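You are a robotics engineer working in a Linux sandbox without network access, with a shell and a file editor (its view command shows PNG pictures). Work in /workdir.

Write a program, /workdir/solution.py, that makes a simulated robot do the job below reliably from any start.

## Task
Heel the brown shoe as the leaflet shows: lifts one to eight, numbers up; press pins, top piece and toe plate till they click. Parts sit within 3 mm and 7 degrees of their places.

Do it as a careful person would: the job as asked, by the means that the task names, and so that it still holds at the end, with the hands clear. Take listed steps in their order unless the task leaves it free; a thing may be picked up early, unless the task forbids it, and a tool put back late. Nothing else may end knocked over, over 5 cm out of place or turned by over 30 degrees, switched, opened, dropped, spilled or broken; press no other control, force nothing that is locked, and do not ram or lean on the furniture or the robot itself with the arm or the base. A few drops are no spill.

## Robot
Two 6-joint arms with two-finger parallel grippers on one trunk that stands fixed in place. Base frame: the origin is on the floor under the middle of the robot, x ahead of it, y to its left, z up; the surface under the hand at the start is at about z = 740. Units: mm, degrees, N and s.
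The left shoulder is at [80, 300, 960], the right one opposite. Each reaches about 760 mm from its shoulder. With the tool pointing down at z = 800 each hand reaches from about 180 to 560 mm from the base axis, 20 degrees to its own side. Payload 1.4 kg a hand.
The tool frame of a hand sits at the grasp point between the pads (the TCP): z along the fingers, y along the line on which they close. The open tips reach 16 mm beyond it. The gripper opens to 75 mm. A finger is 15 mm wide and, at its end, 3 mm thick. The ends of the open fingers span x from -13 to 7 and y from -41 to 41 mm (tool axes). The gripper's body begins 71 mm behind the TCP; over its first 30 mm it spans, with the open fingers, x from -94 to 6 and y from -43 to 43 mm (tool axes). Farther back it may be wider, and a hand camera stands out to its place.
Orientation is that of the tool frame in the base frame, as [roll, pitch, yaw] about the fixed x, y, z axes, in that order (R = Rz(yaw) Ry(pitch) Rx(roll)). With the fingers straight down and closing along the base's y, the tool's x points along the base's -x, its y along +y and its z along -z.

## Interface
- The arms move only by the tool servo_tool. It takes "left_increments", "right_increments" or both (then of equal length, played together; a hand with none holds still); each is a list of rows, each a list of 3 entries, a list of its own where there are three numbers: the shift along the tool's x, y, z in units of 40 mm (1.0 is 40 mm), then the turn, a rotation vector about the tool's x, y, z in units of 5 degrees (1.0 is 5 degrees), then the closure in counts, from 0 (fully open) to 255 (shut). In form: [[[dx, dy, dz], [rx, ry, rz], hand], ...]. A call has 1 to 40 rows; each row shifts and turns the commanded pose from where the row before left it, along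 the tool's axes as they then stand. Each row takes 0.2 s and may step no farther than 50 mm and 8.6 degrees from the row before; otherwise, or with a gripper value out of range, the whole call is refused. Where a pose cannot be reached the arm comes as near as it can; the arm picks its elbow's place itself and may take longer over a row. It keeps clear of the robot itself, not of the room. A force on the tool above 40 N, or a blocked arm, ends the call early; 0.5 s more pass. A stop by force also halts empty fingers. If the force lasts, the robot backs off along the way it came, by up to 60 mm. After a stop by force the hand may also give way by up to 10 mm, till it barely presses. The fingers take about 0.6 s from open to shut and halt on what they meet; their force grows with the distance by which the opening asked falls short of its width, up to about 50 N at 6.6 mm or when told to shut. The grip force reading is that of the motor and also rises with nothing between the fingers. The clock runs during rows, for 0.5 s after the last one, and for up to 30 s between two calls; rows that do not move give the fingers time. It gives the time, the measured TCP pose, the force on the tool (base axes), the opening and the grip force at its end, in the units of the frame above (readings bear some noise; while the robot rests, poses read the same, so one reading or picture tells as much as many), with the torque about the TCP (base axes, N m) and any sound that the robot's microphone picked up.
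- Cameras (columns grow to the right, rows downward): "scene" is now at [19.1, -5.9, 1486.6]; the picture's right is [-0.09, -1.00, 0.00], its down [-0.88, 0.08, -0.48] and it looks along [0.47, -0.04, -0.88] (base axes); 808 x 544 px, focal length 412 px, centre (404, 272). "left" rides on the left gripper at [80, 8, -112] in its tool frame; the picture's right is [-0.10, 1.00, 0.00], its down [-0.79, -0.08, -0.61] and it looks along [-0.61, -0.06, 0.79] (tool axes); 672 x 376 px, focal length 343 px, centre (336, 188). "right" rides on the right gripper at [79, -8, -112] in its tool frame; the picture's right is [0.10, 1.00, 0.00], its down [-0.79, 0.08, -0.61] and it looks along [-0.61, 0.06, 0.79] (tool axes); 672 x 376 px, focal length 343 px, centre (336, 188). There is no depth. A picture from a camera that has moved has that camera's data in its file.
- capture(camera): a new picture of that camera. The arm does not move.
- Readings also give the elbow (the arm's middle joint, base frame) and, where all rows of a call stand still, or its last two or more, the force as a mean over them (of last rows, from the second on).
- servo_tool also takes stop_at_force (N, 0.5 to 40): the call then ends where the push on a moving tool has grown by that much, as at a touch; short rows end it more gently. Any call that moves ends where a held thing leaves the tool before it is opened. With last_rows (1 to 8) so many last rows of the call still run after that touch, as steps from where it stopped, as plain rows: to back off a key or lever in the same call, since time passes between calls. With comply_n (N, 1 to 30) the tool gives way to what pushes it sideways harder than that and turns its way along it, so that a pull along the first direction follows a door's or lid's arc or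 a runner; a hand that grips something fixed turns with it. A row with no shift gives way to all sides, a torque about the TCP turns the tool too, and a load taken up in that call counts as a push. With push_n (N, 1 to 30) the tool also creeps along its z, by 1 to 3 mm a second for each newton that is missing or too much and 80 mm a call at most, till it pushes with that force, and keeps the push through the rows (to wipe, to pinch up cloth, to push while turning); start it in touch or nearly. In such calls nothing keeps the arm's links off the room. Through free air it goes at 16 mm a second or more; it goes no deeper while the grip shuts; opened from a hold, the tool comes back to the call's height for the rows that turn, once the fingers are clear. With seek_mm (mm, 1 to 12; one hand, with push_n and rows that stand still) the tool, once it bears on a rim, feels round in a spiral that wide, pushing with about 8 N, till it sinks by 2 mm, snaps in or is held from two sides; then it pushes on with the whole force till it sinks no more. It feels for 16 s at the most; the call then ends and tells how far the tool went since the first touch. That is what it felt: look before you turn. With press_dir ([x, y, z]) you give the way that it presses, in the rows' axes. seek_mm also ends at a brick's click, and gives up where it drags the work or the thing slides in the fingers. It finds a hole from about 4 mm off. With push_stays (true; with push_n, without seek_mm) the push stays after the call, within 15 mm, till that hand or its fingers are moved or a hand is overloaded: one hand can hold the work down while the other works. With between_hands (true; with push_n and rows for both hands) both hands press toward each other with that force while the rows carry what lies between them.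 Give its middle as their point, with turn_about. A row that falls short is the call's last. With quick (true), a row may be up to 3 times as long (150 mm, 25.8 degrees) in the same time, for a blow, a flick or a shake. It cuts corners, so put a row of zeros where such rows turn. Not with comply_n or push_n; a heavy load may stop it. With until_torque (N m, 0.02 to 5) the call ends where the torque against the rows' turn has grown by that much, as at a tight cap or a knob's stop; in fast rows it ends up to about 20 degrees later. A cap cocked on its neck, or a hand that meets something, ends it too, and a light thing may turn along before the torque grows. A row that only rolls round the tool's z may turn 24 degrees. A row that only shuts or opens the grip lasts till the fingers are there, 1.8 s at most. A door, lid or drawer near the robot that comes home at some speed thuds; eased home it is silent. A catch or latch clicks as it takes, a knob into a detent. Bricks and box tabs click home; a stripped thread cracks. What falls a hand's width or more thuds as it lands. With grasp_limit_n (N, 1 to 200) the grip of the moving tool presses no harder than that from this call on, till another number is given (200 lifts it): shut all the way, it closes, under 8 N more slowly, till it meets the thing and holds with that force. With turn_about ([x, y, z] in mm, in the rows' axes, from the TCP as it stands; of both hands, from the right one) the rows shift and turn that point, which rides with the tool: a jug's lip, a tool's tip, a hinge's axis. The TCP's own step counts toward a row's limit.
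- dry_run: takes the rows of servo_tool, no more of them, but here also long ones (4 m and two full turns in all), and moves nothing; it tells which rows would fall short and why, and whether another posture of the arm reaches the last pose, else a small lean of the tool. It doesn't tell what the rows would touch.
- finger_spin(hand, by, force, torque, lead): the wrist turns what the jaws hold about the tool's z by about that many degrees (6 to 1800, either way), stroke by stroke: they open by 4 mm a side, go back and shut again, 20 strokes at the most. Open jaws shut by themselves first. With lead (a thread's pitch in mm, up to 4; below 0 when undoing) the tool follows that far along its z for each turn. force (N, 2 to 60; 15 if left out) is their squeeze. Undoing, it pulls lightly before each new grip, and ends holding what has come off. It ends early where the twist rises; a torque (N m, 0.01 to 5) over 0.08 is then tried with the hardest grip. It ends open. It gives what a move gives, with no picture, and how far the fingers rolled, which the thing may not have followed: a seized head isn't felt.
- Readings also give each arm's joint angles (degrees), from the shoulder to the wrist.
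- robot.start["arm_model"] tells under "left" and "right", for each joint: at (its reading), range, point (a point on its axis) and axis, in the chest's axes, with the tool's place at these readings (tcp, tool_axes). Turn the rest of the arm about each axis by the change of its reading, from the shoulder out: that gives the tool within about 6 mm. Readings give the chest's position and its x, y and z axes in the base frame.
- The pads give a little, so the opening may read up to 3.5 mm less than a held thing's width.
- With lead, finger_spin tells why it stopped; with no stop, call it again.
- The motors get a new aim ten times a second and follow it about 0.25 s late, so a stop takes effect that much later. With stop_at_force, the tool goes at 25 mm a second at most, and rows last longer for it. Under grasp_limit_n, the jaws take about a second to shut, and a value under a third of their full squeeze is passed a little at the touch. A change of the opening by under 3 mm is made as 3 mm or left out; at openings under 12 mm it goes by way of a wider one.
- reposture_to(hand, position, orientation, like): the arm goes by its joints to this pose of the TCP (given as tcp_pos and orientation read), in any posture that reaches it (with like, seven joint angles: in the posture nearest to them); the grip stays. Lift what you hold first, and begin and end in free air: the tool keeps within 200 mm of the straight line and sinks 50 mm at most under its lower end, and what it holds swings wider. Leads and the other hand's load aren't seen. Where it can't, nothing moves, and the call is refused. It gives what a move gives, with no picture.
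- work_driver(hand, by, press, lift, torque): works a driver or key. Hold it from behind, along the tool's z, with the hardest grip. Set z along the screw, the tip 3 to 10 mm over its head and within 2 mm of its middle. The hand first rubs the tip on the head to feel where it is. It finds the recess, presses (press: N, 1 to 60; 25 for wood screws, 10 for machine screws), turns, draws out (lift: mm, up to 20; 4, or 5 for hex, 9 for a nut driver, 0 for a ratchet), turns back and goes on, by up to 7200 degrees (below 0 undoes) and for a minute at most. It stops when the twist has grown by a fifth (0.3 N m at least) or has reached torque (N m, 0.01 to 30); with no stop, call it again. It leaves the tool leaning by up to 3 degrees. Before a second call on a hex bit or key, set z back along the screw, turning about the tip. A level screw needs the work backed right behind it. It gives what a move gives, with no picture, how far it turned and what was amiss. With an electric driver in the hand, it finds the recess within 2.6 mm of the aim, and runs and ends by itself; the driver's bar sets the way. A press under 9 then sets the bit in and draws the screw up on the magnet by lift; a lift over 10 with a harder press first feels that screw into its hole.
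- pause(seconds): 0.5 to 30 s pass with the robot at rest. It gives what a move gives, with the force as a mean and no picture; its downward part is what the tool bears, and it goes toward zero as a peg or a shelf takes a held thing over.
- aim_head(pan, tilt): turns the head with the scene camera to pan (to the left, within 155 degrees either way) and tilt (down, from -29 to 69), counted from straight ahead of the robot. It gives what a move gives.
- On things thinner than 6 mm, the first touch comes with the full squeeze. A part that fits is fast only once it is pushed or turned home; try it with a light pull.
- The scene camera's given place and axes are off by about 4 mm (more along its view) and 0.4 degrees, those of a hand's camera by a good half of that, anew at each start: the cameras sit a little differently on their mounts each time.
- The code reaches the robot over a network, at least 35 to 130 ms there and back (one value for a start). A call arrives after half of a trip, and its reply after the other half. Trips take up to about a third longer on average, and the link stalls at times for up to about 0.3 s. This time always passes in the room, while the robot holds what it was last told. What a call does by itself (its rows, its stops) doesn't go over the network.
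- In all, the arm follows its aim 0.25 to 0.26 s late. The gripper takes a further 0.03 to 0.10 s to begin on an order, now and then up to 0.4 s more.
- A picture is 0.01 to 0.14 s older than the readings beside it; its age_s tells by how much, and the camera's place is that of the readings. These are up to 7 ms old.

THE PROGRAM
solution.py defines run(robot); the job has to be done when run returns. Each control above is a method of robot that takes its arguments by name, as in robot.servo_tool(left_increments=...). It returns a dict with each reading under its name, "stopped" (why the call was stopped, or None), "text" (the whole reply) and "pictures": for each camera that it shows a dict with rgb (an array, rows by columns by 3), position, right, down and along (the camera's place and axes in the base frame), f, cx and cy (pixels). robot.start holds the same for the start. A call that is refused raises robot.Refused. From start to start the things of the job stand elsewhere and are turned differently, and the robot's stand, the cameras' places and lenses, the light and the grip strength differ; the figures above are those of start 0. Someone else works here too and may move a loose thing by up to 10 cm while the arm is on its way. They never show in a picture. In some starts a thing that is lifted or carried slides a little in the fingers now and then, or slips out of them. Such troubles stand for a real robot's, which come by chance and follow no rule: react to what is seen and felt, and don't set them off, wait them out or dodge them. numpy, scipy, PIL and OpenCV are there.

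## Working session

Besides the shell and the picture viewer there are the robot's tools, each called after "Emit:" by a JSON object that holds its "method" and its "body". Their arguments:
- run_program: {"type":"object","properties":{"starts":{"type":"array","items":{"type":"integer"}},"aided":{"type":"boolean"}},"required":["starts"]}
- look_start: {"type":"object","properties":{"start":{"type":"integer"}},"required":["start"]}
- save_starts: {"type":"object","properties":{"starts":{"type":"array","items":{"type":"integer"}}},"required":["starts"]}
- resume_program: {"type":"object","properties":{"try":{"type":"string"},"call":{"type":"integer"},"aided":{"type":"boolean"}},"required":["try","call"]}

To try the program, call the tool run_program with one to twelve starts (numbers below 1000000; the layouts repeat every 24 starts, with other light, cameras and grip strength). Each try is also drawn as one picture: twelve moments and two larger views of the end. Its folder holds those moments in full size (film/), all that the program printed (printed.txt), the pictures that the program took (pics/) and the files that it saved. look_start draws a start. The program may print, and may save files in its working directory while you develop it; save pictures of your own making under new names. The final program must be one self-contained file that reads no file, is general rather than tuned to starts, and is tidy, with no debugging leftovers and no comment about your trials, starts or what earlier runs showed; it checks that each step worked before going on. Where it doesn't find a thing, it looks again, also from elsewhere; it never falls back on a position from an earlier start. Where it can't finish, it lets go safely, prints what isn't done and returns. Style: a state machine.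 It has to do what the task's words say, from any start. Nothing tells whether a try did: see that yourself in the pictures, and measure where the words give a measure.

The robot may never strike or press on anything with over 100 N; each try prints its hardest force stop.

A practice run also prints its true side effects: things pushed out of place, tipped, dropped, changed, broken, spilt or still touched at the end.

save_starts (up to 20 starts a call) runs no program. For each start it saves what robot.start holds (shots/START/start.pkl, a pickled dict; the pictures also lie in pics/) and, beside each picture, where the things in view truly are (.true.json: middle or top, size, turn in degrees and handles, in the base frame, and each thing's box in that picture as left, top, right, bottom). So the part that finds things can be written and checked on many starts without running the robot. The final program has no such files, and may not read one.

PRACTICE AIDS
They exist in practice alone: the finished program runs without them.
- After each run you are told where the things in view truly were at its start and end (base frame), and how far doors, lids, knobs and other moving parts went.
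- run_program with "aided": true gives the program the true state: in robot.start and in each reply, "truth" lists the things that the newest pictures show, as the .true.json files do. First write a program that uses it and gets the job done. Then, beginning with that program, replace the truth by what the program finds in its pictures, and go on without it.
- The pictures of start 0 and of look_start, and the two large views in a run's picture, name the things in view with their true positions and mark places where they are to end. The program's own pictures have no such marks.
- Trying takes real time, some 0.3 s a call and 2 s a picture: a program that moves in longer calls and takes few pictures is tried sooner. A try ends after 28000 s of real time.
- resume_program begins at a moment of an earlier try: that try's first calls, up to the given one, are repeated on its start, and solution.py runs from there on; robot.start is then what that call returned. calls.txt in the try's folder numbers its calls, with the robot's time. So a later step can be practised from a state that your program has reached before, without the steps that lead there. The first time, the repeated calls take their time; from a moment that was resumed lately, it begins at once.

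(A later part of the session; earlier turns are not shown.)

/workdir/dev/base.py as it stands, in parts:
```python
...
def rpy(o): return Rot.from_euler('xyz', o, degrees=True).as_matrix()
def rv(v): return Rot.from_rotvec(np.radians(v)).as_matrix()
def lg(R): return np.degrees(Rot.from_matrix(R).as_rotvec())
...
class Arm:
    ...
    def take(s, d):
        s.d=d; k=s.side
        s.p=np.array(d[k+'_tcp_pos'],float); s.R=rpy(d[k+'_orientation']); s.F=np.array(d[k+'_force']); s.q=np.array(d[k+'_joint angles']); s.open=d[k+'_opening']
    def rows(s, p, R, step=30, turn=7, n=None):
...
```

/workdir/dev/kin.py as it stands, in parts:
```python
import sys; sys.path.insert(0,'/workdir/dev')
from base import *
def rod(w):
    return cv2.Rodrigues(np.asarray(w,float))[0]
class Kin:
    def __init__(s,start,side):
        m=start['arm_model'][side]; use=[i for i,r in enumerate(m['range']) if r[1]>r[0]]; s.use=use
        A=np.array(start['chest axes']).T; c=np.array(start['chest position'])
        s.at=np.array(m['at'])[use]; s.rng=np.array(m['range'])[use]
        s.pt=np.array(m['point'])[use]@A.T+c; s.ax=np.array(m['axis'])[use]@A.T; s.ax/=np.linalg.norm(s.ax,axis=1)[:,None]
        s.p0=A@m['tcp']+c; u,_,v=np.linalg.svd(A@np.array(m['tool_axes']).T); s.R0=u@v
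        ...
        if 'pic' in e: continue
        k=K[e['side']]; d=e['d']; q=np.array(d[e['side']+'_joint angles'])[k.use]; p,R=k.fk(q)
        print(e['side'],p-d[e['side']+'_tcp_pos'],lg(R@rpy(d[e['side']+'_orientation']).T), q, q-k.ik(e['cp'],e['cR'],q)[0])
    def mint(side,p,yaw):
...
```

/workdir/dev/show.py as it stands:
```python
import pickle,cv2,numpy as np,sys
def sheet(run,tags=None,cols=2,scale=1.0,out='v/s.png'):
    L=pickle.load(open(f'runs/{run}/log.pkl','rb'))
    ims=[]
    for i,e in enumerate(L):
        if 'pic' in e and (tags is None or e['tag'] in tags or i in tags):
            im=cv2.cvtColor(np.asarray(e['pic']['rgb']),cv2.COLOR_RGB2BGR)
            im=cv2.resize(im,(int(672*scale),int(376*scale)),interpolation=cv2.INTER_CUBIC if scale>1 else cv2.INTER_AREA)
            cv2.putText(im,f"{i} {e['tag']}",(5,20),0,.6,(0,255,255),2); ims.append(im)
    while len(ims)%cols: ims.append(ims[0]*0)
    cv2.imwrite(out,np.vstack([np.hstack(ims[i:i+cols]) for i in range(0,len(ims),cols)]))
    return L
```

Emit:
{"method": "run_program", "body": {"starts": [0,14], "aided": true}}

```text
start 0: the program ran to its end; ended at 198 s after 187 calls; force stops 0; side effects: none; picture: runs/004_start0/film.png
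truly, at the start (base frame, mm): number one heel lift middle [540.0, 305.0, 760.0], turned -90.0 degrees; number two heel lift middle [425.0, -281.0, 760.0], turned -90.0 degrees; number three heel lift middle [425.0, 197.0, 760.0], turned -90.0 degrees; number four heel lift middle [540.0, -389.0, 760.0], turned -90.0 degrees; number five heel lift middle [540.0, 195.0, 760.0], turned -90.0 degrees; number six heel lift middle [425.0, 298.0, 760.0], turned -90.0 degrees; number seven heel lift middle [425.0, -393.0, 760.0], turned -90.0 degrees; number eight heel lift middle [540.0, -289.0, 760.0], turned -90.0 degrees; heel pin middle [345.0, -110.0, 775.0], turned -90.0 degrees; rubber top piece middle [345.0, 30.0, 762.0], turned -90.0 degrees; toe plate middle [344.0, -197.0, 757.0], turned -90.0 degrees; brown lasted shoe middle [500.0, -75.0, 828.0], turned -90.0 degrees; heel building board middle [455.0, -45.0, 752.0], turned -90.0 degrees; blue sock middle [706.0, -469.0, 743.0], its own corners (two of the hem, then the upper outer ends) [[647.0, -611.0, 745.0], [777.0, -479.0, 744.0], [722.0, -305.0, 745.0], [664.0, -327.0, 748.0]], the middle of its top edge [693.0, -489.0, 743.0], 100% lying open; red flannel middle [719.0, 506.0, 758.0], its own corners [[663.0, 558.0, 741.0], [694.0, 451.0, 741.0], [825.0, 431.0, 741.0], [774.0, 617.0, 741.0]], 35% lying open; yellow duster middle [783.0, 309.0, 756.0], its own corners [[884.0, 357.0, 741.0], [858.0, 244.0, 741.0], [793.0, 209.0, 771.0], [671.0, 314.0, 741.0]], 36% lying open
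truly, at the end (base frame, mm): number one heel lift middle [540.0, 305.0, 760.0], turned -90.0 degrees; number two heel lift middle [425.0, -281.0, 760.0], turned -90.0 degrees; number three heel lift middle [425.0, 197.0, 760.0], turned -90.0 degrees; number four heel lift middle [540.0, -389.0, 760.0], turned -90.0 degrees; number five heel lift middle [540.0, 195.0, 760.0], turned -90.0 degrees; number six heel lift middle [425.0, 298.0, 760.0], turned -90.0 degrees; number seven heel lift middle [425.0, -393.0, 760.0], turned -90.0 degrees; number eight heel lift middle [540.0, -289.0, 760.0], turned -90.0 degrees; rubber top piece middle [345.0, 30.0, 762.0], turned -90.0 degrees; toe plate middle [344.0, -197.0, 757.0], turned -90.0 degrees; brown lasted shoe middle [500.0, -75.0, 828.0], turned -90.0 degrees; heel building board middle [455.0, -45.0, 752.0], turned -90.0 degrees
22.4  964.3] err [ 1.5 -2.4  4.3] [ 0.19 -0.6  -0.84] F [-7.4 -3.3 -3.2] o 74.8  rt 1.6
pic mid right rt 0.9
mid r t 154.8 p [ 531.1  -81.4 1002.3] err [ 1.1 -1.4  2.3] [ 0.26 -0.1   0.14] F [-7.8 -5.4 -4.3] o 74.8  rt 1.2
pic mid right rt 0.9
mid r t 156.8 p [511.9 -52.5 942.3] err [ 1.9 -2.5 -7.7] [-0.91  0.86 -0.77] F [11.5  7.   3.5] o 74.8  rt 1.3
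pic mid right rt 0.9
mid r t 158.4 p [499.3  17.6 952.5] err [-0.7 -2.4  2.5] [-0.07  0.07 -0.7 ] F [-6.6 -4.7 -2.5] o 74.8  rt 1.1
pic mid right rt 0.9
mid r t 160.9 p [421.4 -94.2 996. ] err [ 1.4  5.8 -4. ] [0.2  0.2  0.93] F [5.7 3.6 2.5] o 74.8  rt 1.7
pic mid right rt 1.2
mid r t 162.7 p [ 360.5 -149.6  946.4] err [ 0.5  0.4 -3.6] [-0.5  0.6  0. ] F [5.1 2.4 1.2] o 74.8  rt 1.0
pic mid right rt 0.7
mid r t 164.9 p [ 373.7 -170.8  847.1] err [23.7 26.2 47.1] [ 6.73 -6.25  2.76] F [-6.9  0.4 23.6] o 75.0  rt 2.0
pic mid right rt 0.9
mid r t 167.1 p [ 342.  -198.5  786.9] err [-2.  -1.5 -3.1] [-0.08  1.5   0.04] F [ 3.4 -0.6 -2.3] o 74.8  rt 2.5
pic mid right rt 0.8
mid r t 169.7 p [ 334.7 -190.2  801.3] err [-0.3 -0.2  1.3] [-0.14 -0.28 -0.15] F [-3.8 -0.5  0.6] o 74.8  rt 1.5
pic mid right rt 1.1
mid r t 172.0 p [ 338.6 -189.5  798. ] err [-1.4  0.5 -2. ] [-0.68  0.57 -0.05] F [ 0.5  0.4 -1.4] o 74.8  rt 1.3
pic mid right rt 0.8
mid r t 176.6 p [ 340.9 -200.1  801.1] err [ 0.9 -0.1  1.1] [ 0.35 -0.21 -0.03] F [-2.5 -2.4  0.3] o 74.8  rt 2.5
pic mid right rt 0.9
mid r t 179.0 p [ 347.1 -111.8  841. ] err [ 2.1 -1.8  1. ] [-0.2 -0.6 -0.7] F [-4.1 -2.8 -0.3] o 74.8  rt 2.9
pic mid right rt 1.3
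mid r t 181.0 p [345.8 -91.9 826.6] err [ 0.8 -1.9 -3.4] [-0.35  0.8   0.  ] F [3.9 2.8 0.3] o 74.8  rt 1.7
pic mid right rt 1.0
mid r t 183.3 p [333.5 -87.1 839.2] err [ 3.5  2.9 -0.8] [ 0.02 -0.4  -0.23] F [ 2.3  2.7 -2.2] o 74.8  rt 2.0
pic mid right rt 0.9
mid r t 186.0 p [329.2 -99.6 960.1] err [-0.8  0.4  0.1] [ 0.4 -0.1  0.7] F [-5.2 -3.  -2.5] o 74.8  rt 2.3
pic mid right rt 0.9
mid r t 188.3 p [ 301.  -298.9  959.6] err [ 1.   1.1 -0.4] [-0.4  0.8  0.2] F [3.8 1.  2.4] o 74.8  rt 2.2
pic mid right rt 0.9
v l t 190.7 p [295.8 101.9 900.6] err [-4.2  1.9  0.6] [ 0.4  0.3 -0.3] F [-3.1  3.4 -1.1] o 74.8  rt 1.9
other r t 194.1 p [303.2 -83.3 997.8] err [ 3.2 -3.3 -2.2] [-0.75  0.58 -1.11] F [ 4.5 -0.3  2.1] o 74.8  rt 3.2
pic other right rt 1.0
pic sc scene rt 0.9
v l t 197.7 p [301.   99.7 900.5] err [ 1.  -0.3  0.5] [0.1  0.01 0.8 ] F [ 0.2 -0.1  0.9] o 74.8  rt 2.8
pic other right rt 1.0
pic sc scene rt 0.9

start 14: the program ran to its end; ended at 184 s after 187 calls; force stops 0; side effects: none; picture: runs/004_start14/film.png
truly, at the start (base frame, mm): number one heel lift middle [540.0, 305.0, 760.0], turned -90.0 degrees; number two heel lift middle [425.0, -281.0, 760.0], turned -90.0 degrees; number three heel lift middle [425.0, 197.0, 760.0], turned -90.0 degrees; number four heel lift middle [540.0, -389.0, 760.0], turned -90.0 degrees; number five heel lift middle [540.0, 195.0, 760.0], turned -90.0 degrees; number six heel lift middle [425.0, 298.0, 760.0], turned -90.0 degrees; number seven heel lift middle [425.0, -393.0, 760.0], turned -90.0 degrees; number eight heel lift middle [540.0, -289.0, 760.0], turned -90.0 degrees; heel pin middle [345.0, -110.0, 775.0], turned -90.0 degrees; rubber top piece middle [345.0, 30.0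, 762.0], turned -90.0 degrees; toe plate middle [344.0, -197.0, 757.0], turned -90.0 degrees; brown lasted shoe middle [500.0, -75.0, 828.0], turned -90.0 degrees; heel building board middle [455.0, -45.0, 752.0], turned -90.0 degrees; blue sock middle [706.0, -469.0, 743.0], its own corners (two of the hem, then the upper outer ends) [[647.0, -611.0, 745.0], [777.0, -479.0, 744.0], [722.0, -305.0, 745.0], [664.0, -327.0, 748.0]], the middle of its top edge [693.0, -489.0, 743.0], 100% lying open; red flannel middle [719.0, 506.0, 758.0], its own corners [[663.0, 558.0, 741.0], [694.0, 451.0, 741.0], [825.0, 431.0, 741.0], [774.0, 617.0, 741.0]], 35% lying open; yellow duster middle [783.0, 309.0, 756.0], its own corners [[884.0, 357.0, 741.0], [858.0, 244.0, 741.0], [793.0, 209.0, 771.0], [671.0, 314.0, 741.0]], 36% lying open
truly, at the end (base frame, mm): number one heel lift middle [540.0, 305.0, 760.0], turned -90.0 degrees; number two heel lift middle [425.0, -281.0, 760.0], turned -90.0 degrees; number three heel lift middle [425.0, 197.0, 760.0], turned -90.0 degrees; number four heel lift middle [540.0, -389.0, 760.0], turned -90.0 degrees; number five heel lift middle [540.0, 195.0, 760.0], turned -90.0 degrees; number six heel lift middle [425.0, 298.0, 760.0], turned -90.0 degrees; number seven heel lift middle [425.0, -393.0, 760.0], turned -90.0 degrees; rubber top piece middle [345.0, 30.0, 762.0], turned -90.0 degrees; toe plate middle [344.0, -197.0, 757.0], turned -90.0 degrees; brown lasted shoe middle [500.0, -75.0, 828.0], turned -90.0 degrees; heel building board middle [455.0, -45.0, 752.0], turned -90.0 degrees
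p [ 520.7 -122.9  963.2] err [ 0.7 -2.9  3.2] [-0.  -0.3 -0.7] F [-8.5 -3.5 -3.5] o 75.0  rt 1.4
pic mid right rt 0.8
mid r t 143.0 p [ 529.6  -79.6 1000.5] err [-0.4  0.4  0.5] [0.53 0.2  0.28] F [-9.3 -6.3 -4.5] o 75.0  rt 1.0
pic mid right rt 0.8
mid r t 144.8 p [511.2 -54.  943. ] err [ 1.2 -4.  -7. ] [-0.78  0.82 -0.72] F [9.  4.6 2.2] o 75.0  rt 1.2
pic mid right rt 0.8
mid r t 146.2 p [497.8  16.2 952.3] err [-2.2 -3.8  2.3] [-0.28  0.28 -0.6 ] F [-7.8 -5.8 -3. ] o 75.0  rt 1.1
pic mid right rt 0.8
mid r t 148.7 p [422.6 -96.8 995.9] err [ 2.6  3.2 -4.1] [0.2  0.1  0.53] F [5.1 4.  1.5] o 75.0  rt 1.8
pic mid right rt 1.2
mid r t 150.3 p [ 360.2 -150.   947.1] err [ 0.2  0.  -2.9] [-0.7  0.6  0. ] F [5.  3.9 1.3] o 75.0  rt 1.2
pic mid right rt 0.8
mid r t 152.3 p [ 373.9 -174.8  842.3] err [23.9 22.2 42.3] [ 5.88 -6.31  1.92] F [-6.6 -0.3 21.7] o 75.0  rt 2.5
pic mid right rt 0.8
mid r t 154.4 p [ 346.1 -196.   789.5] err [ 2.1  1.  -0.5] [0.33 0.6  0.23] F [ 3.6  1.1 -0.6] o 75.0  rt 2.5
pic mid right rt 0.8
mid r t 156.8 p [ 334.8 -190.8  801.2] err [-0.2 -0.8  1.2] [ 0.   -0.28 -0.34] F [-5.1 -0.2  0.3] o 75.0  rt 1.4
pic mid right rt 1.0
mid r t 159.0 p [ 341.6 -190.3  798. ] err [ 1.6 -0.3 -2. ] [-0.48  0.47 -0.39] F [ 3.5  1.5 -1.8] o 75.0  rt 1.3
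pic mid right rt 0.9
mid r t 163.7 p [ 339.7 -200.8  801.2] err [-0.3 -0.8  1.2] [ 0.63 -0.07  0.09] F [-3.1 -2.4  0.3] o 75.0  rt 2.7
pic mid right rt 0.8
mid r t 165.9 p [ 346.1 -112.6  841.3] err [ 1.1 -2.6  1.3] [-0.  -0.6 -0.6] F [-4.7 -2.6  0.4] o 75.0  rt 1.4
pic mid right rt 1.0
mid r t 167.7 p [345.5 -90.8 828. ] err [ 0.5 -0.8 -2. ] [-0.09  1.    0.25] F [ 4.2  3.8 -0.9] o 75.0  rt 1.1
pic mid right rt 0.7
mid r t 169.9 p [332.5 -88.8 838.9] err [ 2.5  1.2 -1.1] [-0.06 -0.2  -0.18] F [-0.4  0.4 -1. ] o 75.0  rt 1.3
pic mid right rt 0.7
mid r t 172.4 p [328.2 -99.2 960.8] err [-1.8  0.8  0.8] [ 0.6 -0.1  0.4] F [-4.9 -2.5 -1.6] o 75.0  rt 1.4
pic mid right rt 0.7
mid r t 174.6 p [ 302.1 -299.6  960.5] err [2.1 0.4 0.5] [-0.1  0.4 -0.3] F [5.4 1.5 1.3] o 75.0  rt 1.8
pic mid right rt 0.8
v l t 176.8 p [296.1 103.  900.2] err [-3.9  3.   0.2] [ 0.1  0.6 -0.1] F [-2.9  2.5 -1.7] o 75.0  rt 2.4
other r t 180.2 p [302.3 -82.1 998. ] err [ 2.3 -2.1 -2. ] [-0.85  0.59 -0.81] F [2.1 0.9 0.8] o 75.0  rt 3.0
pic other right rt 1.0
pic sc scene rt 1.0
v l t 183.5 p [299.6 101.8 900.2] err [-0.4  1.8  0.2] [-0.03  0.3   0.8 ] F [-2.4  2.7 -1.4] o 75.0  rt 3.3
pic other right rt 0.8
pic sc scene rt 0.9
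```

```bash
cd /workdir; ls runs; head -3 runs/*4_start0/printed.txt | cut -c1-1500; grep skip runs/*4_start0/printed.txt
```

```text
003_start0
004_start0
004_start14
{'stopped': None, 'text': 'every row is in reach', 'every row is in reach': '', 'pictures': {}}
{'stopped': None, 'text': 'left hand would fall short: row 1 (row 1: joint 4 at its end (1 is at the shoulder); short by 275.0 mm and 0.0 degrees; no clear posture reaches the last pose from here)', 'left hand would fall short': 'row 1 (row 1: joint 4 at its end (1 is at the shoulder); short by 275.0 mm and 0.0 degrees; no clear posture reaches the last pose from here)', 'pictures': {}}
lifts l t 1.8 p [470.  251.  864.2] err [0.  1.  4.2] [ 0.2 -0.7 -0.2] F [-7.8  1.7  0.2] o 75.0  rt 1.1
```

```bash
cd /workdir; python3 -c "
import sys; sys.path.insert(0,'dev')
from show import *
L=sheet('004_start0',tags=['grip','other'],cols=3,scale=.8)
im=[cv2.cvtColor(e['pic']['rgb'],cv2.COLOR_RGB2BGR)[120:370,170:470] for e in L if e['tag']=='sc']
cv2.imwrite('v/a.png',cv2.resize(np.hstack(im),None,fx=2.5,fy=2.5,interpolation=cv2.INTER_CUBIC))
"
```

```text
(no output)
```

View /workdir/v/s.png

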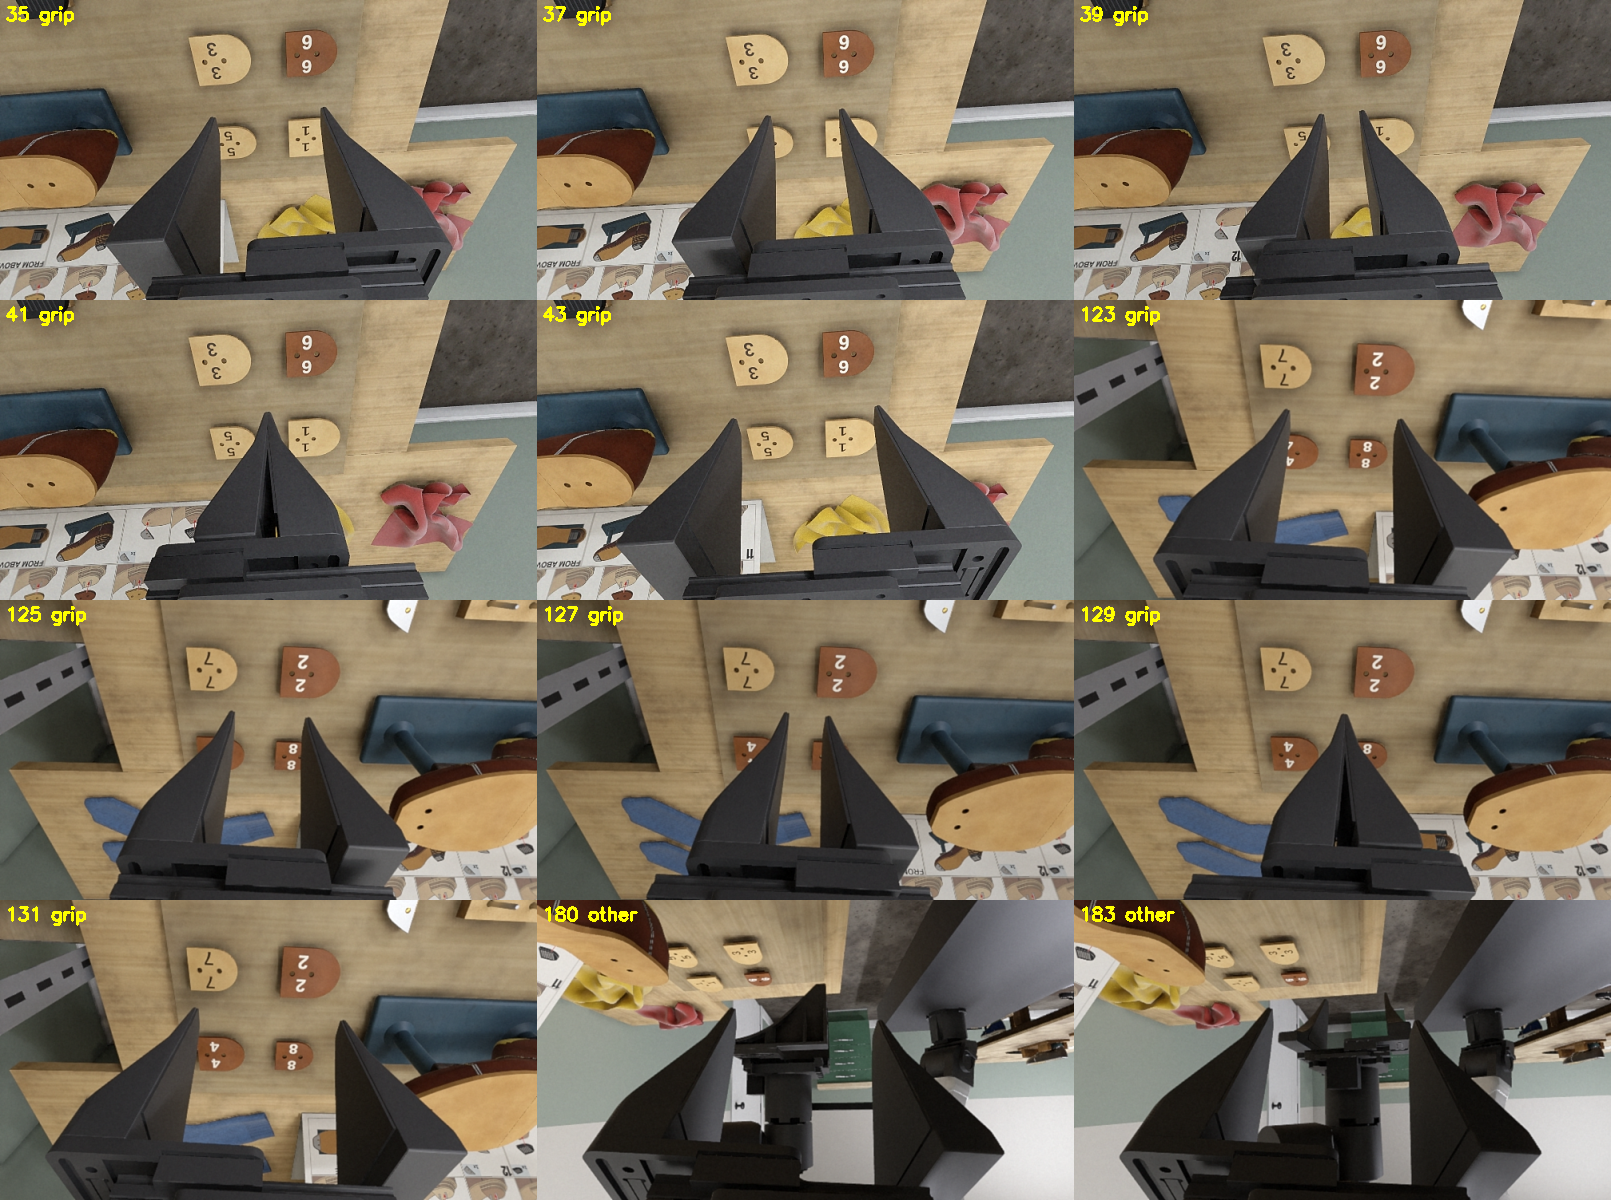

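View /workdir/v/a.png

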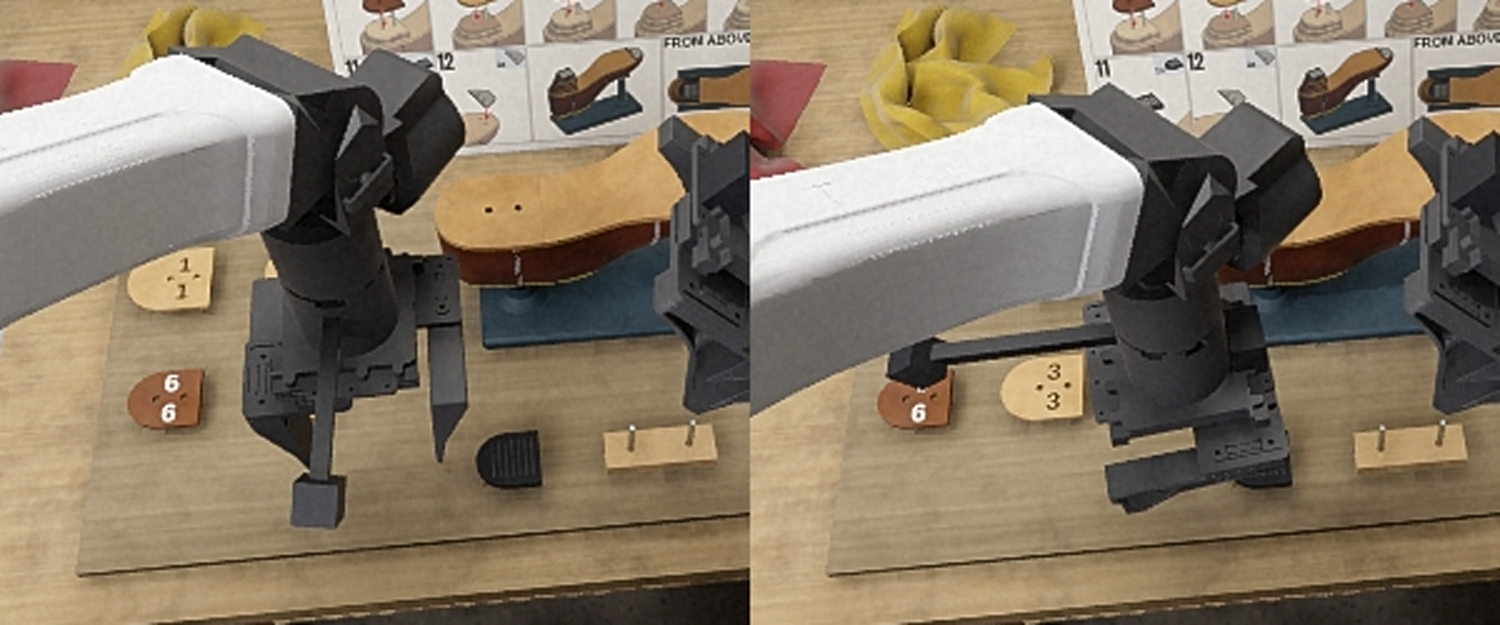

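```bash
cd /workdir; cat > dev/vis0.py <<'EOF'
import sys; sys.path.insert(0,'/workdir/dev')
from kin import *
from scipy.optimize import least_squares
def T4(R,p):
    T=np.eye(4); T[:3,:3]=R; T[:3,3]=p; return T
def inv(T): return T4(T[:3,:3].T,-T[:3,:3].T@T[:3,3])
def ap(T,P): return P@T[:3,:3].T+T[:3,3]
def ex(x): return T4(rod(np.radians(x[3:6])),x[:3])
def ln(T): return np.r_[T[:3,3],lg(T[:3,:3])]
def camT(P):
    u,_,v=np.linalg.svd(np.array([P['right'],P['down'],P['along']]).T); return T4(u@v,P['position'])
F=343.1; C0=np.array([335.5,187.5])
def proj(Pc): return Pc[...,:2]/np.maximum(Pc[...,2:],1)*F+C0
def fmask(side,opening):
    X=np.array([80,8,-112.]) if side=='left' else np.array([79,-8,-112.])
    s=1 if side=='left' else -1
    u,_,v=np.linalg.svd(np.array([[-.1*s,1,0],[-.79,-.08*s,-.61],[-.61,-.06*s,.79]]).T); Tc=inv(T4(u@v,X))
    m=np.zeros((376,672),np.uint8); h=opening/2
    for k in (1,-1):
        P=np.array([[7,h,16],[7,h+3,16],[1,h,16],[-13,h,-5],[-45,h,-45],[-80,h,-65],[7,h,-70],[7,h+22,-70],[7,h+20,-45],[7,h+7,0]])*[1,k,1]
        cv2.fillConvexPoly(m,cv2.convexHull(proj(ap(Tc,P)).astype(np.int32)),1)
    m[290:]=1
    return cv2.dilate(m,np.ones((25,25),np.uint8))
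class View:
    def __init__(s,e):
        s.e=e; P=e['pic']; s.rgb=P['rgb']; s.T0=camT(P); s.T=s.T0.copy(); s.side=e['side']; d=e['d']
        s.q=np.delete(np.array(d[s.side+'_joint angles']),2); s.tool=T4(rpy(d[s.side+'_orientation']),d[s.side+'_tcp_pos'])
        s.open=d[s.side+'_opening']
        s.mask=fmask(s.side,s.open)
    @property
    def img(s): return cv2.GaussianBlur(s.rgb.astype(np.float32),(0,0),.7)
def dshape(L,W,step=2.):
    # origin: breast middle; x towards the back
    r=W/2; P=[];N=[]
    for y in np.arange(-r+1.5,r-1,step): P.append([0,y]);N.append([-1,0])
    for k in(1,-1):
        for x in np.arange(1.5,L-r,step): P.append([x,k*r]);N.append([0,k])
    for a in np.linspace(-np.pi/2,np.pi/2,int(np.pi*r/step)): P.append([L-r+r*np.cos(a),r*np.sin(a)]);N.append([np.cos(a),np.sin(a)])
    return np.array(P,float),np.array(N,float)
def circ(c,r,n=12):
    a=np.arange(n)*2*np.pi/n; N=np.c_[np.cos(a),np.sin(a)]; return c+r*N,-N
def z3(P,z=0): return np.c_[P,np.full(len(P),float(z))]
def profile(img,uv,n,r):
    s=np.arange(-r,r+.01,.5); t=np.c_[-n[:,1],n[:,0]]
    o=0
    for k in(-1,0,1):
        g=(uv[:,None]+s[None,:,None]*n[:,None]+k*t[:,None]).astype(np.float32)
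        o=o+cv2.remap(img,g[...,0],g[...,1],cv2.INTER_CUBIC,borderMode=cv2.BORDER_REPLICATE)/3
    return s,o
def pn(T,P,N):
    Tc=inv(T); Pc=ap(Tc,P); uv=proj(Pc)
    tg=np.cross([0,0,1.],N); t=proj(ap(Tc,P+.1*tg))-uv; t/=np.linalg.norm(t,axis=1)[:,None]+1e-12
    n=np.c_[-t[:,1],t[:,0]]
    return uv,n,Pc[:,2]
def vis(v,uv,z):
    ok=(z>30)&(uv[:,0]>4)&(uv[:,0]<667)&(uv[:,1]>4)&(uv[:,1]<371)
    i=np.clip(uv,0,[671,375]).astype(int); return ok&(v.mask[i[:,1],i[:,0]]==0)
def edges(img,uv,n,r,thr=3):
    s,o=profile(img,uv,n,r+1); g=np.linalg.norm(o[:,2:]-o[:,:-2],axis=2)/1.732; s=s[1:-1]
    pk=(g[:,1:-1]>=g[:,:-2])&(g[:,1:-1]>g[:,2:])&(g[:,1:-1]>thr)
    sc=np.where(pk,np.minimum(g[:,1:-1],10)*np.exp(-.5*(s[1:-1]/(r*.6))**2),0); j=sc.argmax(1)+1; i=np.arange(len(j))
    a,b,c=g[i,j-1],g[i,j],g[i,j+1]; d=s[j]+.25*(a-c)/np.minimum(a-2*b+c,-1e-6)
    return d,np.where(sc.max(1)>0,b,0)
def draw(v,P,T=None,sc=2,col=(0,255,0),im=None):
    if im is None: im=cv2.resize(v.rgb[...,::-1],None,fx=sc,fy=sc,interpolation=cv2.INTER_CUBIC)
    Pc=ap(inv(v.T if T is None else T),P)
    for u in (proj(Pc[Pc[:,2]>10])+.5)*sc-.5: cv2.circle(im,tuple(int(round(x)) for x in u),1 if sc>2 else 0,col,-1)
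    return im
def coarse(v,P,N,rng=40):
    img=v.img; gx=cv2.Sobel(img,-1,1,0)/8; gy=cv2.Sobel(img,-1,0,1)/8
    maps=[]
    for a in np.arange(8)*np.pi/8:
        m=np.linalg.norm(gx*np.cos(a)+gy*np.sin(a),axis=2); o=np.linalg.norm(-gx*np.sin(a)+gy*np.cos(a),axis=2)
        m=np.clip((m-1.2*o-3)/8,0,1)*(v.mask==0); maps.append(np.pad(cv2.GaussianBlur(cv2.dilate(m.astype(np.float32),np.ones((3,3))),(0,0),1.5),rng))
    best=(-1,)
    for roll in range(-5,6):
      for dz in(-6,0,6):
        T=v.T@ex(np.array([0,0,dz,0,0,roll])); uv,n,z=pn(T,P,N); ok=(z>30)&(uv>0).all(1)&(uv<[671,375]).all(1)
        acc=np.zeros((2*rng+1,2*rng+1),np.float32)
        for (x,y),b in zip(np.round(uv[ok]).astype(int),np.round(np.arctan2(n[ok,1],n[ok,0])/(np.pi/8)).astype(int)%8): acc+=maps[b][y:y+2*rng+1,x:x+2*rng+1]
        y,x=np.unravel_index(acc.argmax(),acc.shape)
        if acc.max()>best[0]: best=(acc.max(),T@ex(np.array([-(x-rng),-(y-rng),0,0,0,0])*np.median(z[ok])/F))
    v.T=best[1]
def fit(v,P,N,low=None,radii=(8,6,4,3,2,2),Tg=None):
    img=v.img; T0=v.T.copy()
    for r in radii:
        uv,n,z=pn(v.T,P,N); ok=vis(v,uv,z)
        if low is not None:
            w=v.T[:3,3]-P; ok&=~low|((w*N).sum(1)>.3*np.linalg.norm(w,axis=1))
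        idx=np.where(ok)[0]
        if len(idx)<10: return None
        d,g=edges(img,uv[ok],n[ok],r); k=g>0; idx=idx[k]; n=n[idx]; m=uv[idx]+d[k,None]*n
        def res(x):
            T=v.T@ex(x); return np.r_[((proj(ap(inv(T),P[idx]))-m)*n).sum(1),ln(inv(T0)@T)*[.03,.03,.03,.1,.1,.1]]
        o=least_squares(res,np.zeros(6),loss='cauchy',f_scale=r/5); v.T=v.T@ex(o.x)
    v.obs=(idx,m,n); v.res=o.fun[:-6]; v.frac=(abs(v.res)<1).sum()/ok.sum(); v.H=o.jac.T@o.jac
    return v.frac
def liftmodel(k,h=(12,32),hr=3):
    P,N=dshape(72-2.5*k,62-2*k); A=[circ(np.array([x,0]),hr) for x in h]
    return np.vstack([z3(P),z3(P,-4)]+[z3(a[0]) for a in A]),z3(np.vstack([N,N]+[a[1] for a in A])),np.r_[np.zeros(len(P)),np.ones(len(P)),np.full(24,2)]
LP={1:(540,305),2:(425,-281.3),3:(425,197),4:(540,-389),5:(540,195),6:(425,298),7:(425,-393),8:(540,-289)}
def liftworld(ks,off=(0,0)):
    Ps,Ns,Ks,Is=[],[],[],[]
    for k in ks:
        P,N,kind=liftmodel(k); T=T4(rv([0,0,90]),[LP[k][0]+off[0],LP[k][1]+off[1]-(72-2.5*k)/2,762])
        Ps.append(ap(T,P));Ns.append(N@T[:3,:3].T);Ks.append(kind);Is.append(np.full(len(P),k))
    return map(np.concatenate,(Ps,Ns,Ks,Is))
EOF
cat > dev/a1.py <<'EOF'
from vis0 import *
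out={}
for run in ['004_start0','004_start14']:
    L=pickle.load(open(f'runs/{run}/log.pkl','rb')); V=[View(e) for e in L if 'pic' in e and e['tag'] in('lifts','grip')]
    ims=[]
    for v in V:
        P,N,K,I=liftworld([1,3,5,6] if v.side=='left' else [2,4,7,8])
        coarse(v,P[K==0],N[K==0]); fit(v,P[K<2],N[K<2],K[K<2]==1)
        X=inv(v.tool)@v.T0; E=v.T@inv(X)
        print(v.side,v.q,'%.2f %d %.2f'%(v.frac,len(v.res),np.median(abs(v.res))),E[:3,3]-v.tool[:3,3],lg(E[:3,:3]@v.tool[:3,:3].T),lg(v.tool[:3,:3].T@E[:3,:3]))
        ims.append(draw(v,P))
    out[run]=V
    cv2.imwrite('v/a.png',np.vstack([ims[12],ims[34]]))
pickle.dump(out,open('dev/a1.pkl','wb'))
EOF
time python3 dev/a1.py
```

```text
left [ 6.3 44.5 69.1 65.7 90.3  6.1] 0.96 242 0.33 [0.95 1.19 1.27] [1.14 1.75 2.01] [-1.16  1.76 -1.99]
left [ 6.  53.5 55.4 70.5 90.3  6. ] 0.98 241 0.16 [-0.79  1.96 -0.51] [-0.11  0.69  1.33] [ 0.09  0.69 -1.33]
left [ 6.3 40.4 84.5 40.8 91.4  6.1] 0.98 227 0.16 [-1.99  3.74 -1.99] [-0.38  1.19  1.43] [ 0.01  1.19 -1.49]
left [ 6.7 33.4 99.5 18.5 93.   6.1] 0.97 266 0.20 [-2.57  3.79 -3.64] [-0.71  1.47  1.23] [ 0.03  1.47 -1.42]
left [-0.7 44.6 71.7 63.2 90.4 38.8] 0.98 310 0.15 [ 0.39  1.03 -0.29] [-0.31  0.94  1.18] [-0.38  0.92 -1.18]
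left [-4.3 40.2 81.2 59.2 90.3 75.1] 1.00 186 0.18 [ 2.21 -0.29  0.06] [0.02 2.01 1.86] [-1.99  0.38 -1.85]
left [ 11.4  45.4  70.7  61.5 105.2  12.6] 0.99 254 0.13 [0.02 2.23 0.71] [0.37 1.57 1.84] [-0.57  1.96 -1.34]
left [ 1.  43.7 75.5 56.2 75.3  1.2] 0.96 271 0.23 [-0.7   2.2  -0.07] [-0.22  2.18  1.27] [ 0.12  1.78 -1.8 ]
left [ 12.1  47.5  66.7  65.5  89.7 -27.5] 0.94 366 0.12 [-0.6   3.51  1.06] [0.66 1.28 1.86] [ 0.29  1.4  -1.86]
left [ 14.6  43.2  75.9  61.6  89.8 -64.6] 0.92 231 0.25 [-0.59  5.3  -0.07] [0.79 1.62 1.8 ] [ 1.45  1.06 -1.81]
left [ 6.8 46.3 77.6 69.9 88.6  6.2] 0.96 175 0.22 [ 2.55 -0.98  1.99] [1.54 1.22 1.61] [-1.1   1.24 -1.93]
left [  8.5  18.4 122.1  20.4  92.6   7.9] 1.00 386 0.16 [-1.85  1.84 -1.32] [0.03 1.55 1.81] [-0.62  1.55 -1.7 ]
left [13.2 44.2 85.6 49.8 90.2 13.1] 0.92 303 0.28 [0.89 3.43 0.21] [0.81 1.17 1.9 ] [-0.82  1.17 -1.89]
left [-0.4 44.  88.1 48.5 90.4  0. ] 0.86 309 0.33 [-0.69  0.93  0.92] [0.23 1.52 1.69] [-0.22  1.53 -1.68]
left [-0.4 57.6 59.4 52.5 90.1 -0.2] 0.91 276 0.17 [-1.84  1.21 -0.74] [-0.28  1.08  1.46] [ 0.    1.08 -1.48]
left [11.3 61.1 52.5 56.1 91.7 10.8] 0.93 285 0.15 [-1.74  3.28 -0.77] [0.03 1.31 1.4 ] [-0.28  1.3  -1.38]
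left [ 7.7 26.7 76.5 76.8 90.5  8.1] 0.96 429 0.15 [-0.84 -1.57  0.42] [0.88 1.11 1.76] [-0.89  1.12 -1.75]
left [ 7.6 26.7 76.5 76.8 90.4  7.7] 0.98 345 0.17 [-1.12 -1.97  0.09] [0.95 1.07 1.81] [-0.95  1.08 -1.8 ]
left [ 7.5 26.7 76.5 76.8 90.2  7.7] 0.99 270 0.16 [-1.74 -2.24  0.31] [1.02 0.91 1.78] [-1.03  0.91 -1.78]
left [ 7.5 26.7 76.5 76.8 90.3  7.8] 0.97 266 0.16 [-0.97 -0.77  0.1 ] [0.61 1.08 1.62] [-0.62  1.08 -1.61]
left [ 7.6 26.7 76.6 76.8 90.3  7.8] 0.95 353 0.14 [-0.87 -1.25  0.16] [0.77 1.09 1.69] [-0.78  1.1  -1.69]
left [ 7.6 26.7 76.6 76.7 90.3  7.8] 0.96 428 0.15 [-1.25 -1.3   0.71] [0.83 1.15 1.8 ] [-0.83  1.15 -1.8 ]
right [-4.3 44.4 69.7 65.1 89.9 -4.5] 0.95 245 0.29 [ 0.64  4.06 -0.61] [ 0.58  4.77 -2.85] [-0.56  4.76  2.86]
right [-4.3 53.8 55.6 70.2 89.9 -4.5] 0.94 210 0.16 [-1.96  6.01 -2.51] [-0.56  3.46 -3.43] [0.58 3.46 3.43]
right [-4.6 40.2 85.  40.5 88.9 -4.7] 0.93 205 0.29 [-2.48  4.59 -6.44] [ 0.89  4.34 -3.03] [-0.13  4.34  3.15]
right [-4.9 33.3 99.8 18.2 87.6 -4.7] 0.95 219 0.25 [ -2.03   3.81 -10.54] [ 2.16  4.86 -2.34] [-0.81  4.84  3.1 ]
right [-11.8  47.4  66.5  65.5  89.8  27.6] 0.95 324 0.18 [ 0.22  5.09 -1.11] [ 1.93  4.31 -2.49] [1.25 4.54 2.52]
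right [-15.6  44.   74.7  62.3  89.9  63.7] 0.91 198 0.24 [ 0.61  5.9  -3.67] [ 2.15  4.57 -2.77] [4.06 3.   2.76]
right [  0.2  44.1  75.   57.  104.4   1.2] 0.94 224 0.25 [-1.32 -0.56 -2.83] [ 0.48  4.17 -3.13] [-0.19  4.83  2.01]
right [-10.   45.3  71.2  60.9  74.7 -10.4] 0.95 228 0.18 [ 0.4   5.23 -0.29] [ 1.6   5.8  -2.52] [-1.36  4.94  4.04]
right [  1.1  45.4  71.1  63.4  89.7 -38. ] 0.94 314 0.27 [-1.52 -1.14 -1.2 ] [ 0.35  4.4  -3.16] [-3.03  3.18  3.18]
right [  3.1  40.2  81.1  59.5  90.1 -76.1] 0.91 195 0.21 [-2.97 -2.44 -2.92] [-0.21  4.65 -3.09] [-4.54  1.03  3.08]
right [-4.8 45.6 78.9 69.6 90.9 -5.3] 0.99 112 0.18 [2.84 3.03 5.33] [ 0.65  5.   -2.2 ] [-1.22  4.98  2.  ]
right [ -6.5  18.2 122.6  20.2  88.   -5.9] 0.53 267 0.50 [-7.75  6.09 -9.34] [ 1.02 -0.25 -3.67] [ 0.24 -0.25  3.8 ]
right [ 1.5 42.2 88.9 48.3 89.6  1.7] 0.90 280 0.22 [ 0.35 -0.77  0.77] [ 0.18  4.55 -3.02] [-0.13  4.53  3.06]
right [-12.1  44.2  85.1  50.1  89.9 -11.7] 0.94 300 0.18 [ 0.69  6.96 -0.34] [ 1.47  4.72 -2.77] [-1.41  4.73  2.79]
right [-10.6  60.1  54.4  54.8  88.5 -10.4] 0.90 246 0.25 [-3.29  3.58 -4.56] [ 2.11  4.37 -2.83] [-1.55  4.39  3.14]
right [ 1.  60.3 57.5 53.6 89.7  0.9] 0.88 229 0.23 [-4.09 -0.97 -3.04] [ 1.    4.86 -2.85] [-0.58  4.84  3.01]
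right [-5.6 26.4 77.3 76.4 90.  -5.4] 0.96 393 0.18 [ 0.25  1.48 -1.03] [ 1.12  4.49 -2.58] [-1.11  4.49  2.58]
right [-5.6 26.3 77.6 76.4 90.  -5.4] 0.96 343 0.21 [ 0.04  1.31 -0.73] [ 1.15  4.49 -2.54] [-1.15  4.49  2.54]
right [-5.6 25.9 78.2 76.4 90.  -5.4] 0.97 265 0.19 [-0.24  2.4  -0.73] [ 0.9   4.51 -2.69] [-0.9   4.51  2.69]
right [-5.6 25.9 78.2 76.4 90.  -5.4] 1.00 225 0.16 [ 0.17  1.68 -0.61] [ 1.04  4.6  -2.61] [-1.05  4.6   2.61]
right [-5.6 25.9 78.2 76.4 90.  -5.4] 1.00 279 0.16 [ 0.38  2.33 -0.56] [ 0.92  4.65 -2.69] [-0.92  4.65  2.69]
right [-5.6 25.9 78.2 76.4 90.  -5.4] 0.96 398 0.23 [ 0.12  1.37 -0.69] [ 1.14  4.59 -2.58] [-1.15  4.59  2.58]
left [ 6.1 44.9 68.8 66.2 89.7  5.8] 0.98 253 0.19 [-0.74 -1.7  -2.25] [-0.71 -3.36 -0.64] [ 0.69 -3.36  0.65]
left [ 6.  54.1 54.2 71.6 89.7  5.8] 0.98 245 0.15 [-1.55 -0.75 -3.68] [-1.45 -3.95 -1.09] [ 1.44 -3.95  1.11]
left [ 6.2 40.2 84.6 40.4 91.   6.1] 0.98 238 0.18 [-1.1   0.31 -0.12] [-1.16 -3.88 -1.31] [ 1.46 -3.87  1.01]
left [  6.7  33.  100.2  17.4  93.2   6.2] 0.97 261 0.17 [-1.29  0.4   3.71] [-0.72 -3.5  -1.45] [ 1.36 -3.49  0.91]
left [-0.8 44.8 71.4 63.6 90.4 38.5] 0.99 321 0.18 [-1.55 -0.97 -2.56] [-0.8  -4.16 -1.3 ] [ 3.26 -2.72  1.26]
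left [-4.1 40.4 80.8 59.6 90.3 75. ] 0.99 191 0.16 [ 0.74 -2.56  0.18] [-0.2  -3.06 -0.66] [ 3.05 -0.39  0.65]
left [ 11.4  45.5  70.9  61.6 105.1  12.4] 0.98 258 0.11 [-1.08 -1.9  -2.07] [-1.24 -2.77 -0.72] [ 1.32 -2.82 -0.1 ]
left [ 1.2 43.5 75.9 55.9 75.6  1.4] 0.98 275 0.17 [-0.62 -1.02 -1.69] [-0.9  -3.77 -1.23] [ 1.01 -3.36  2.06]
left [ 11.9  47.4  67.   65.3  89.4 -27.4] 0.96 342 0.11 [-0.48 -1.5  -2.57] [-1.37 -3.21 -0.67] [-0.97 -3.34  0.71]
left [ 14.5  43.6  75.2  62.   89.7 -64.8] 0.96 250 0.26 [ 0.21 -2.06 -1.28] [-1.15 -2.86 -0.53] [-2.6  -1.65  0.55]
left [ 6.9 46.3 77.4 69.9 88.5  6. ] 0.94 217 0.24 [-0.71 -4.42 -6.44] [-0.89 -4.18 -0.63] [ 0.67 -4.19  0.81]
left [  8.4  18.4 122.2  20.   92.6   8. ] 0.71 352 0.44 [ 3.07 -1.86  1.99] [-0.91 -2.79 -0.86] [ 1.15 -2.79  0.52]
left [13.3 45.  84.5 50.4 90.4 13.2] 0.90 366 0.26 [-0.97 -2.13 -3.11] [-0.97 -3.67 -0.6 ] [ 0.96 -3.67  0.57]
left [-0.2 44.1 87.7 49.  90.5  0. ] 0.91 344 0.27 [-1.37 -1.39 -2.21] [-0.52 -3.44 -0.95] [ 0.51 -3.45  0.93]
left [-0.1 58.  59.  52.5 90.3  0. ] 0.81 259 0.34 [ 0.42 -0.26 -1.3 ] [-0.8  -3.11 -1.85] [ 1.13 -3.12  1.66]
left [11.  60.8 53.5 55.3 91.5 10.7] 0.93 265 0.16 [-1.35 -0.73 -0.93] [-1.22 -3.56 -1.18] [ 1.41 -3.56  0.97]
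left [ 7.7 26.3 77.5 76.3 90.3  7.6] 0.91 406 0.17 [-0.99 -6.4  -3.02] [-0.59 -3.81 -0.81] [ 0.58 -3.81  0.79]
left [ 7.7 26.3 77.6 76.3 90.2  7.5] 0.91 341 0.16 [-1.5  -7.06 -3.21] [-0.4  -3.86 -0.72] [ 0.39 -3.87  0.71]
left [ 7.7 26.3 77.6 76.4 90.2  7.5] 0.91 306 0.19 [-1.26 -5.43 -3.42] [-0.9  -3.84 -0.84] [ 0.89 -3.85  0.82]
left [ 7.7 26.3 77.6 76.6 90.2  7.5] 0.90 310 0.19 [-1.82 -5.03 -3.4 ] [-0.91 -3.89 -0.86] [ 0.89 -3.89  0.84]
left [ 7.6 26.3 77.6 76.5 90.2  7.5] 0.89 374 0.18 [-1.44 -5.65 -3.34] [-0.79 -3.72 -0.85] [ 0.78 -3.73  0.84]
left [ 7.7 26.2 77.8 76.4 90.2  7.5] 0.90 413 0.17 [-1.47 -5.75 -3.09] [-0.67 -3.7  -0.73] [ 0.66 -3.7   0.72]
right [-4.6 44.4 69.6 65.3 89.8 -4.6] 0.99 243 0.28 [-1.15  3.2   3.34] [-0.14  0.53 -1.52] [0.16 0.53 1.52]
right [-4.5 53.4 55.7 70.3 89.8 -4.6] 0.94 217 0.17 [-2.49  4.87  1.17] [-1.59 -0.67 -2.41] [ 1.62 -0.68  2.38]
right [-4.9 40.1 85.2 40.3 88.8 -4.7] 0.94 203 0.24 [-3.66  3.85  0.04] [-0.36  0.09 -1.99] [0.85 0.09 1.84]
right [ -5.1  32.9 100.6  17.5  87.4  -4.6] 0.95 244 0.23 [-4.96  2.69 -0.65] [ 0.8   0.64 -1.27] [-0.08  0.64  1.5 ]
right [-11.9  46.9  67.6  64.9  89.7  27.9] 0.96 313 0.18 [0.17 3.87 3.57] [ 0.31  0.57 -1.33] [0.13 0.62 1.33]
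right [-15.8  43.9  74.9  62.   89.8  63.6] 0.94 207 0.18 [2.36 4.51 2.49] [ 0.17  1.3  -1.6 ] [1.23 0.43 1.61]
right [  0.5  43.8  75.3  57.  104.6   1.1] 0.97 226 0.22 [-2.66  1.53  1.5 ] [-0.02  0.2  -1.8 ] [0.15 0.65 1.69]
right [-10.   44.8  72.   60.5  75.  -10.2] 0.96 235 0.17 [-1.62  1.59  3.94] [ 0.19  1.38 -1.49] [-0.05  0.97  1.79]
right [  0.8  45.1  71.3  63.   89.9 -38.2] 0.97 324 0.25 [-2.26 -2.28  2.99] [ 0.14  0.26 -1.98] [-0.25  0.13  1.98]
right [  3.1  40.5  80.7  59.8  90.2 -76.1] 0.96 217 0.26 [-1.75 -4.17  2.43] [ 0.04  0.93 -1.81] [-0.94  0.1   1.8 ]
right [-5.1 45.7 79.3 69.2 91.  -5.5] 1.00 130 0.13 [0.79 2.63 4.96] [-0.43  0.53 -1.29] [0.09 0.52 1.36]
right [ -6.6  18.3 122.4  20.1  87.9  -6.2] 0.97 385 0.22 [-4.16  3.36  1.19] [ 0.28  0.72 -1.63] [0.27 0.72 1.63]
right [ 1.6 42.3 89.  48.2 89.5  1.7] 0.91 300 0.22 [-1.67  0.27  3.94] [-0.36  0.56 -1.85] [0.38 0.55 1.85]
right [-12.1  44.5  85.4  49.6  89.8 -11.6] 0.94 317 0.21 [-1.34  3.2   3.8 ] [ 0.1   0.7  -1.63] [-0.08  0.7   1.63]
right [-10.4  60.6  53.6  55.5  88.6 -10.2] 0.92 248 0.21 [-3.55  0.77  1.53] [ 0.58  0.4  -1.69] [-0.26  0.41  1.76]
right [ 1.3 59.6 58.1 53.2 89.7  1.1] 0.91 242 0.22 [-3.75  0.76  2.28] [ 0.25  0.65 -1.56] [-0.    0.63  1.58]
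right [-5.6 26.4 77.1 76.3 90.  -5.5] 0.98 400 0.18 [-1.82  1.8   3.37] [ 0.02  0.55 -1.44] [-0.01  0.55  1.44]
right [-5.6 26.2 77.6 76.3 90.  -5.4] 0.99 349 0.18 [-2.04  2.15  3.51] [ 0.01  0.56 -1.45] [-0.02  0.56  1.45]
right [-5.6 26.2 77.6 76.4 90.  -5.4] 1.00 266 0.15 [-1.98  3.25  3.41] [-0.41  0.44 -1.62] [0.4  0.44 1.63]
right [-5.6 26.1 77.7 76.4 90.  -5.4] 1.00 251 0.14 [-2.26  2.48  3.47] [-0.19  0.57 -1.58] [0.18 0.57 1.58]
right [-5.6 26.2 77.7 76.6 90.  -5.5] 0.99 316 0.17 [-1.23  3.36  3.71] [-0.36  0.68 -1.55] [0.34 0.68 1.55]
right [-5.6 26.1 77.7 76.5 90.  -5.5] 0.98 398 0.20 [-2.    2.05  3.56] [ 0.02  0.64 -1.47] [-0.02  0.64  1.47]
real	0m17.819s
user	0m16.590s
sys	0m1.440s
```

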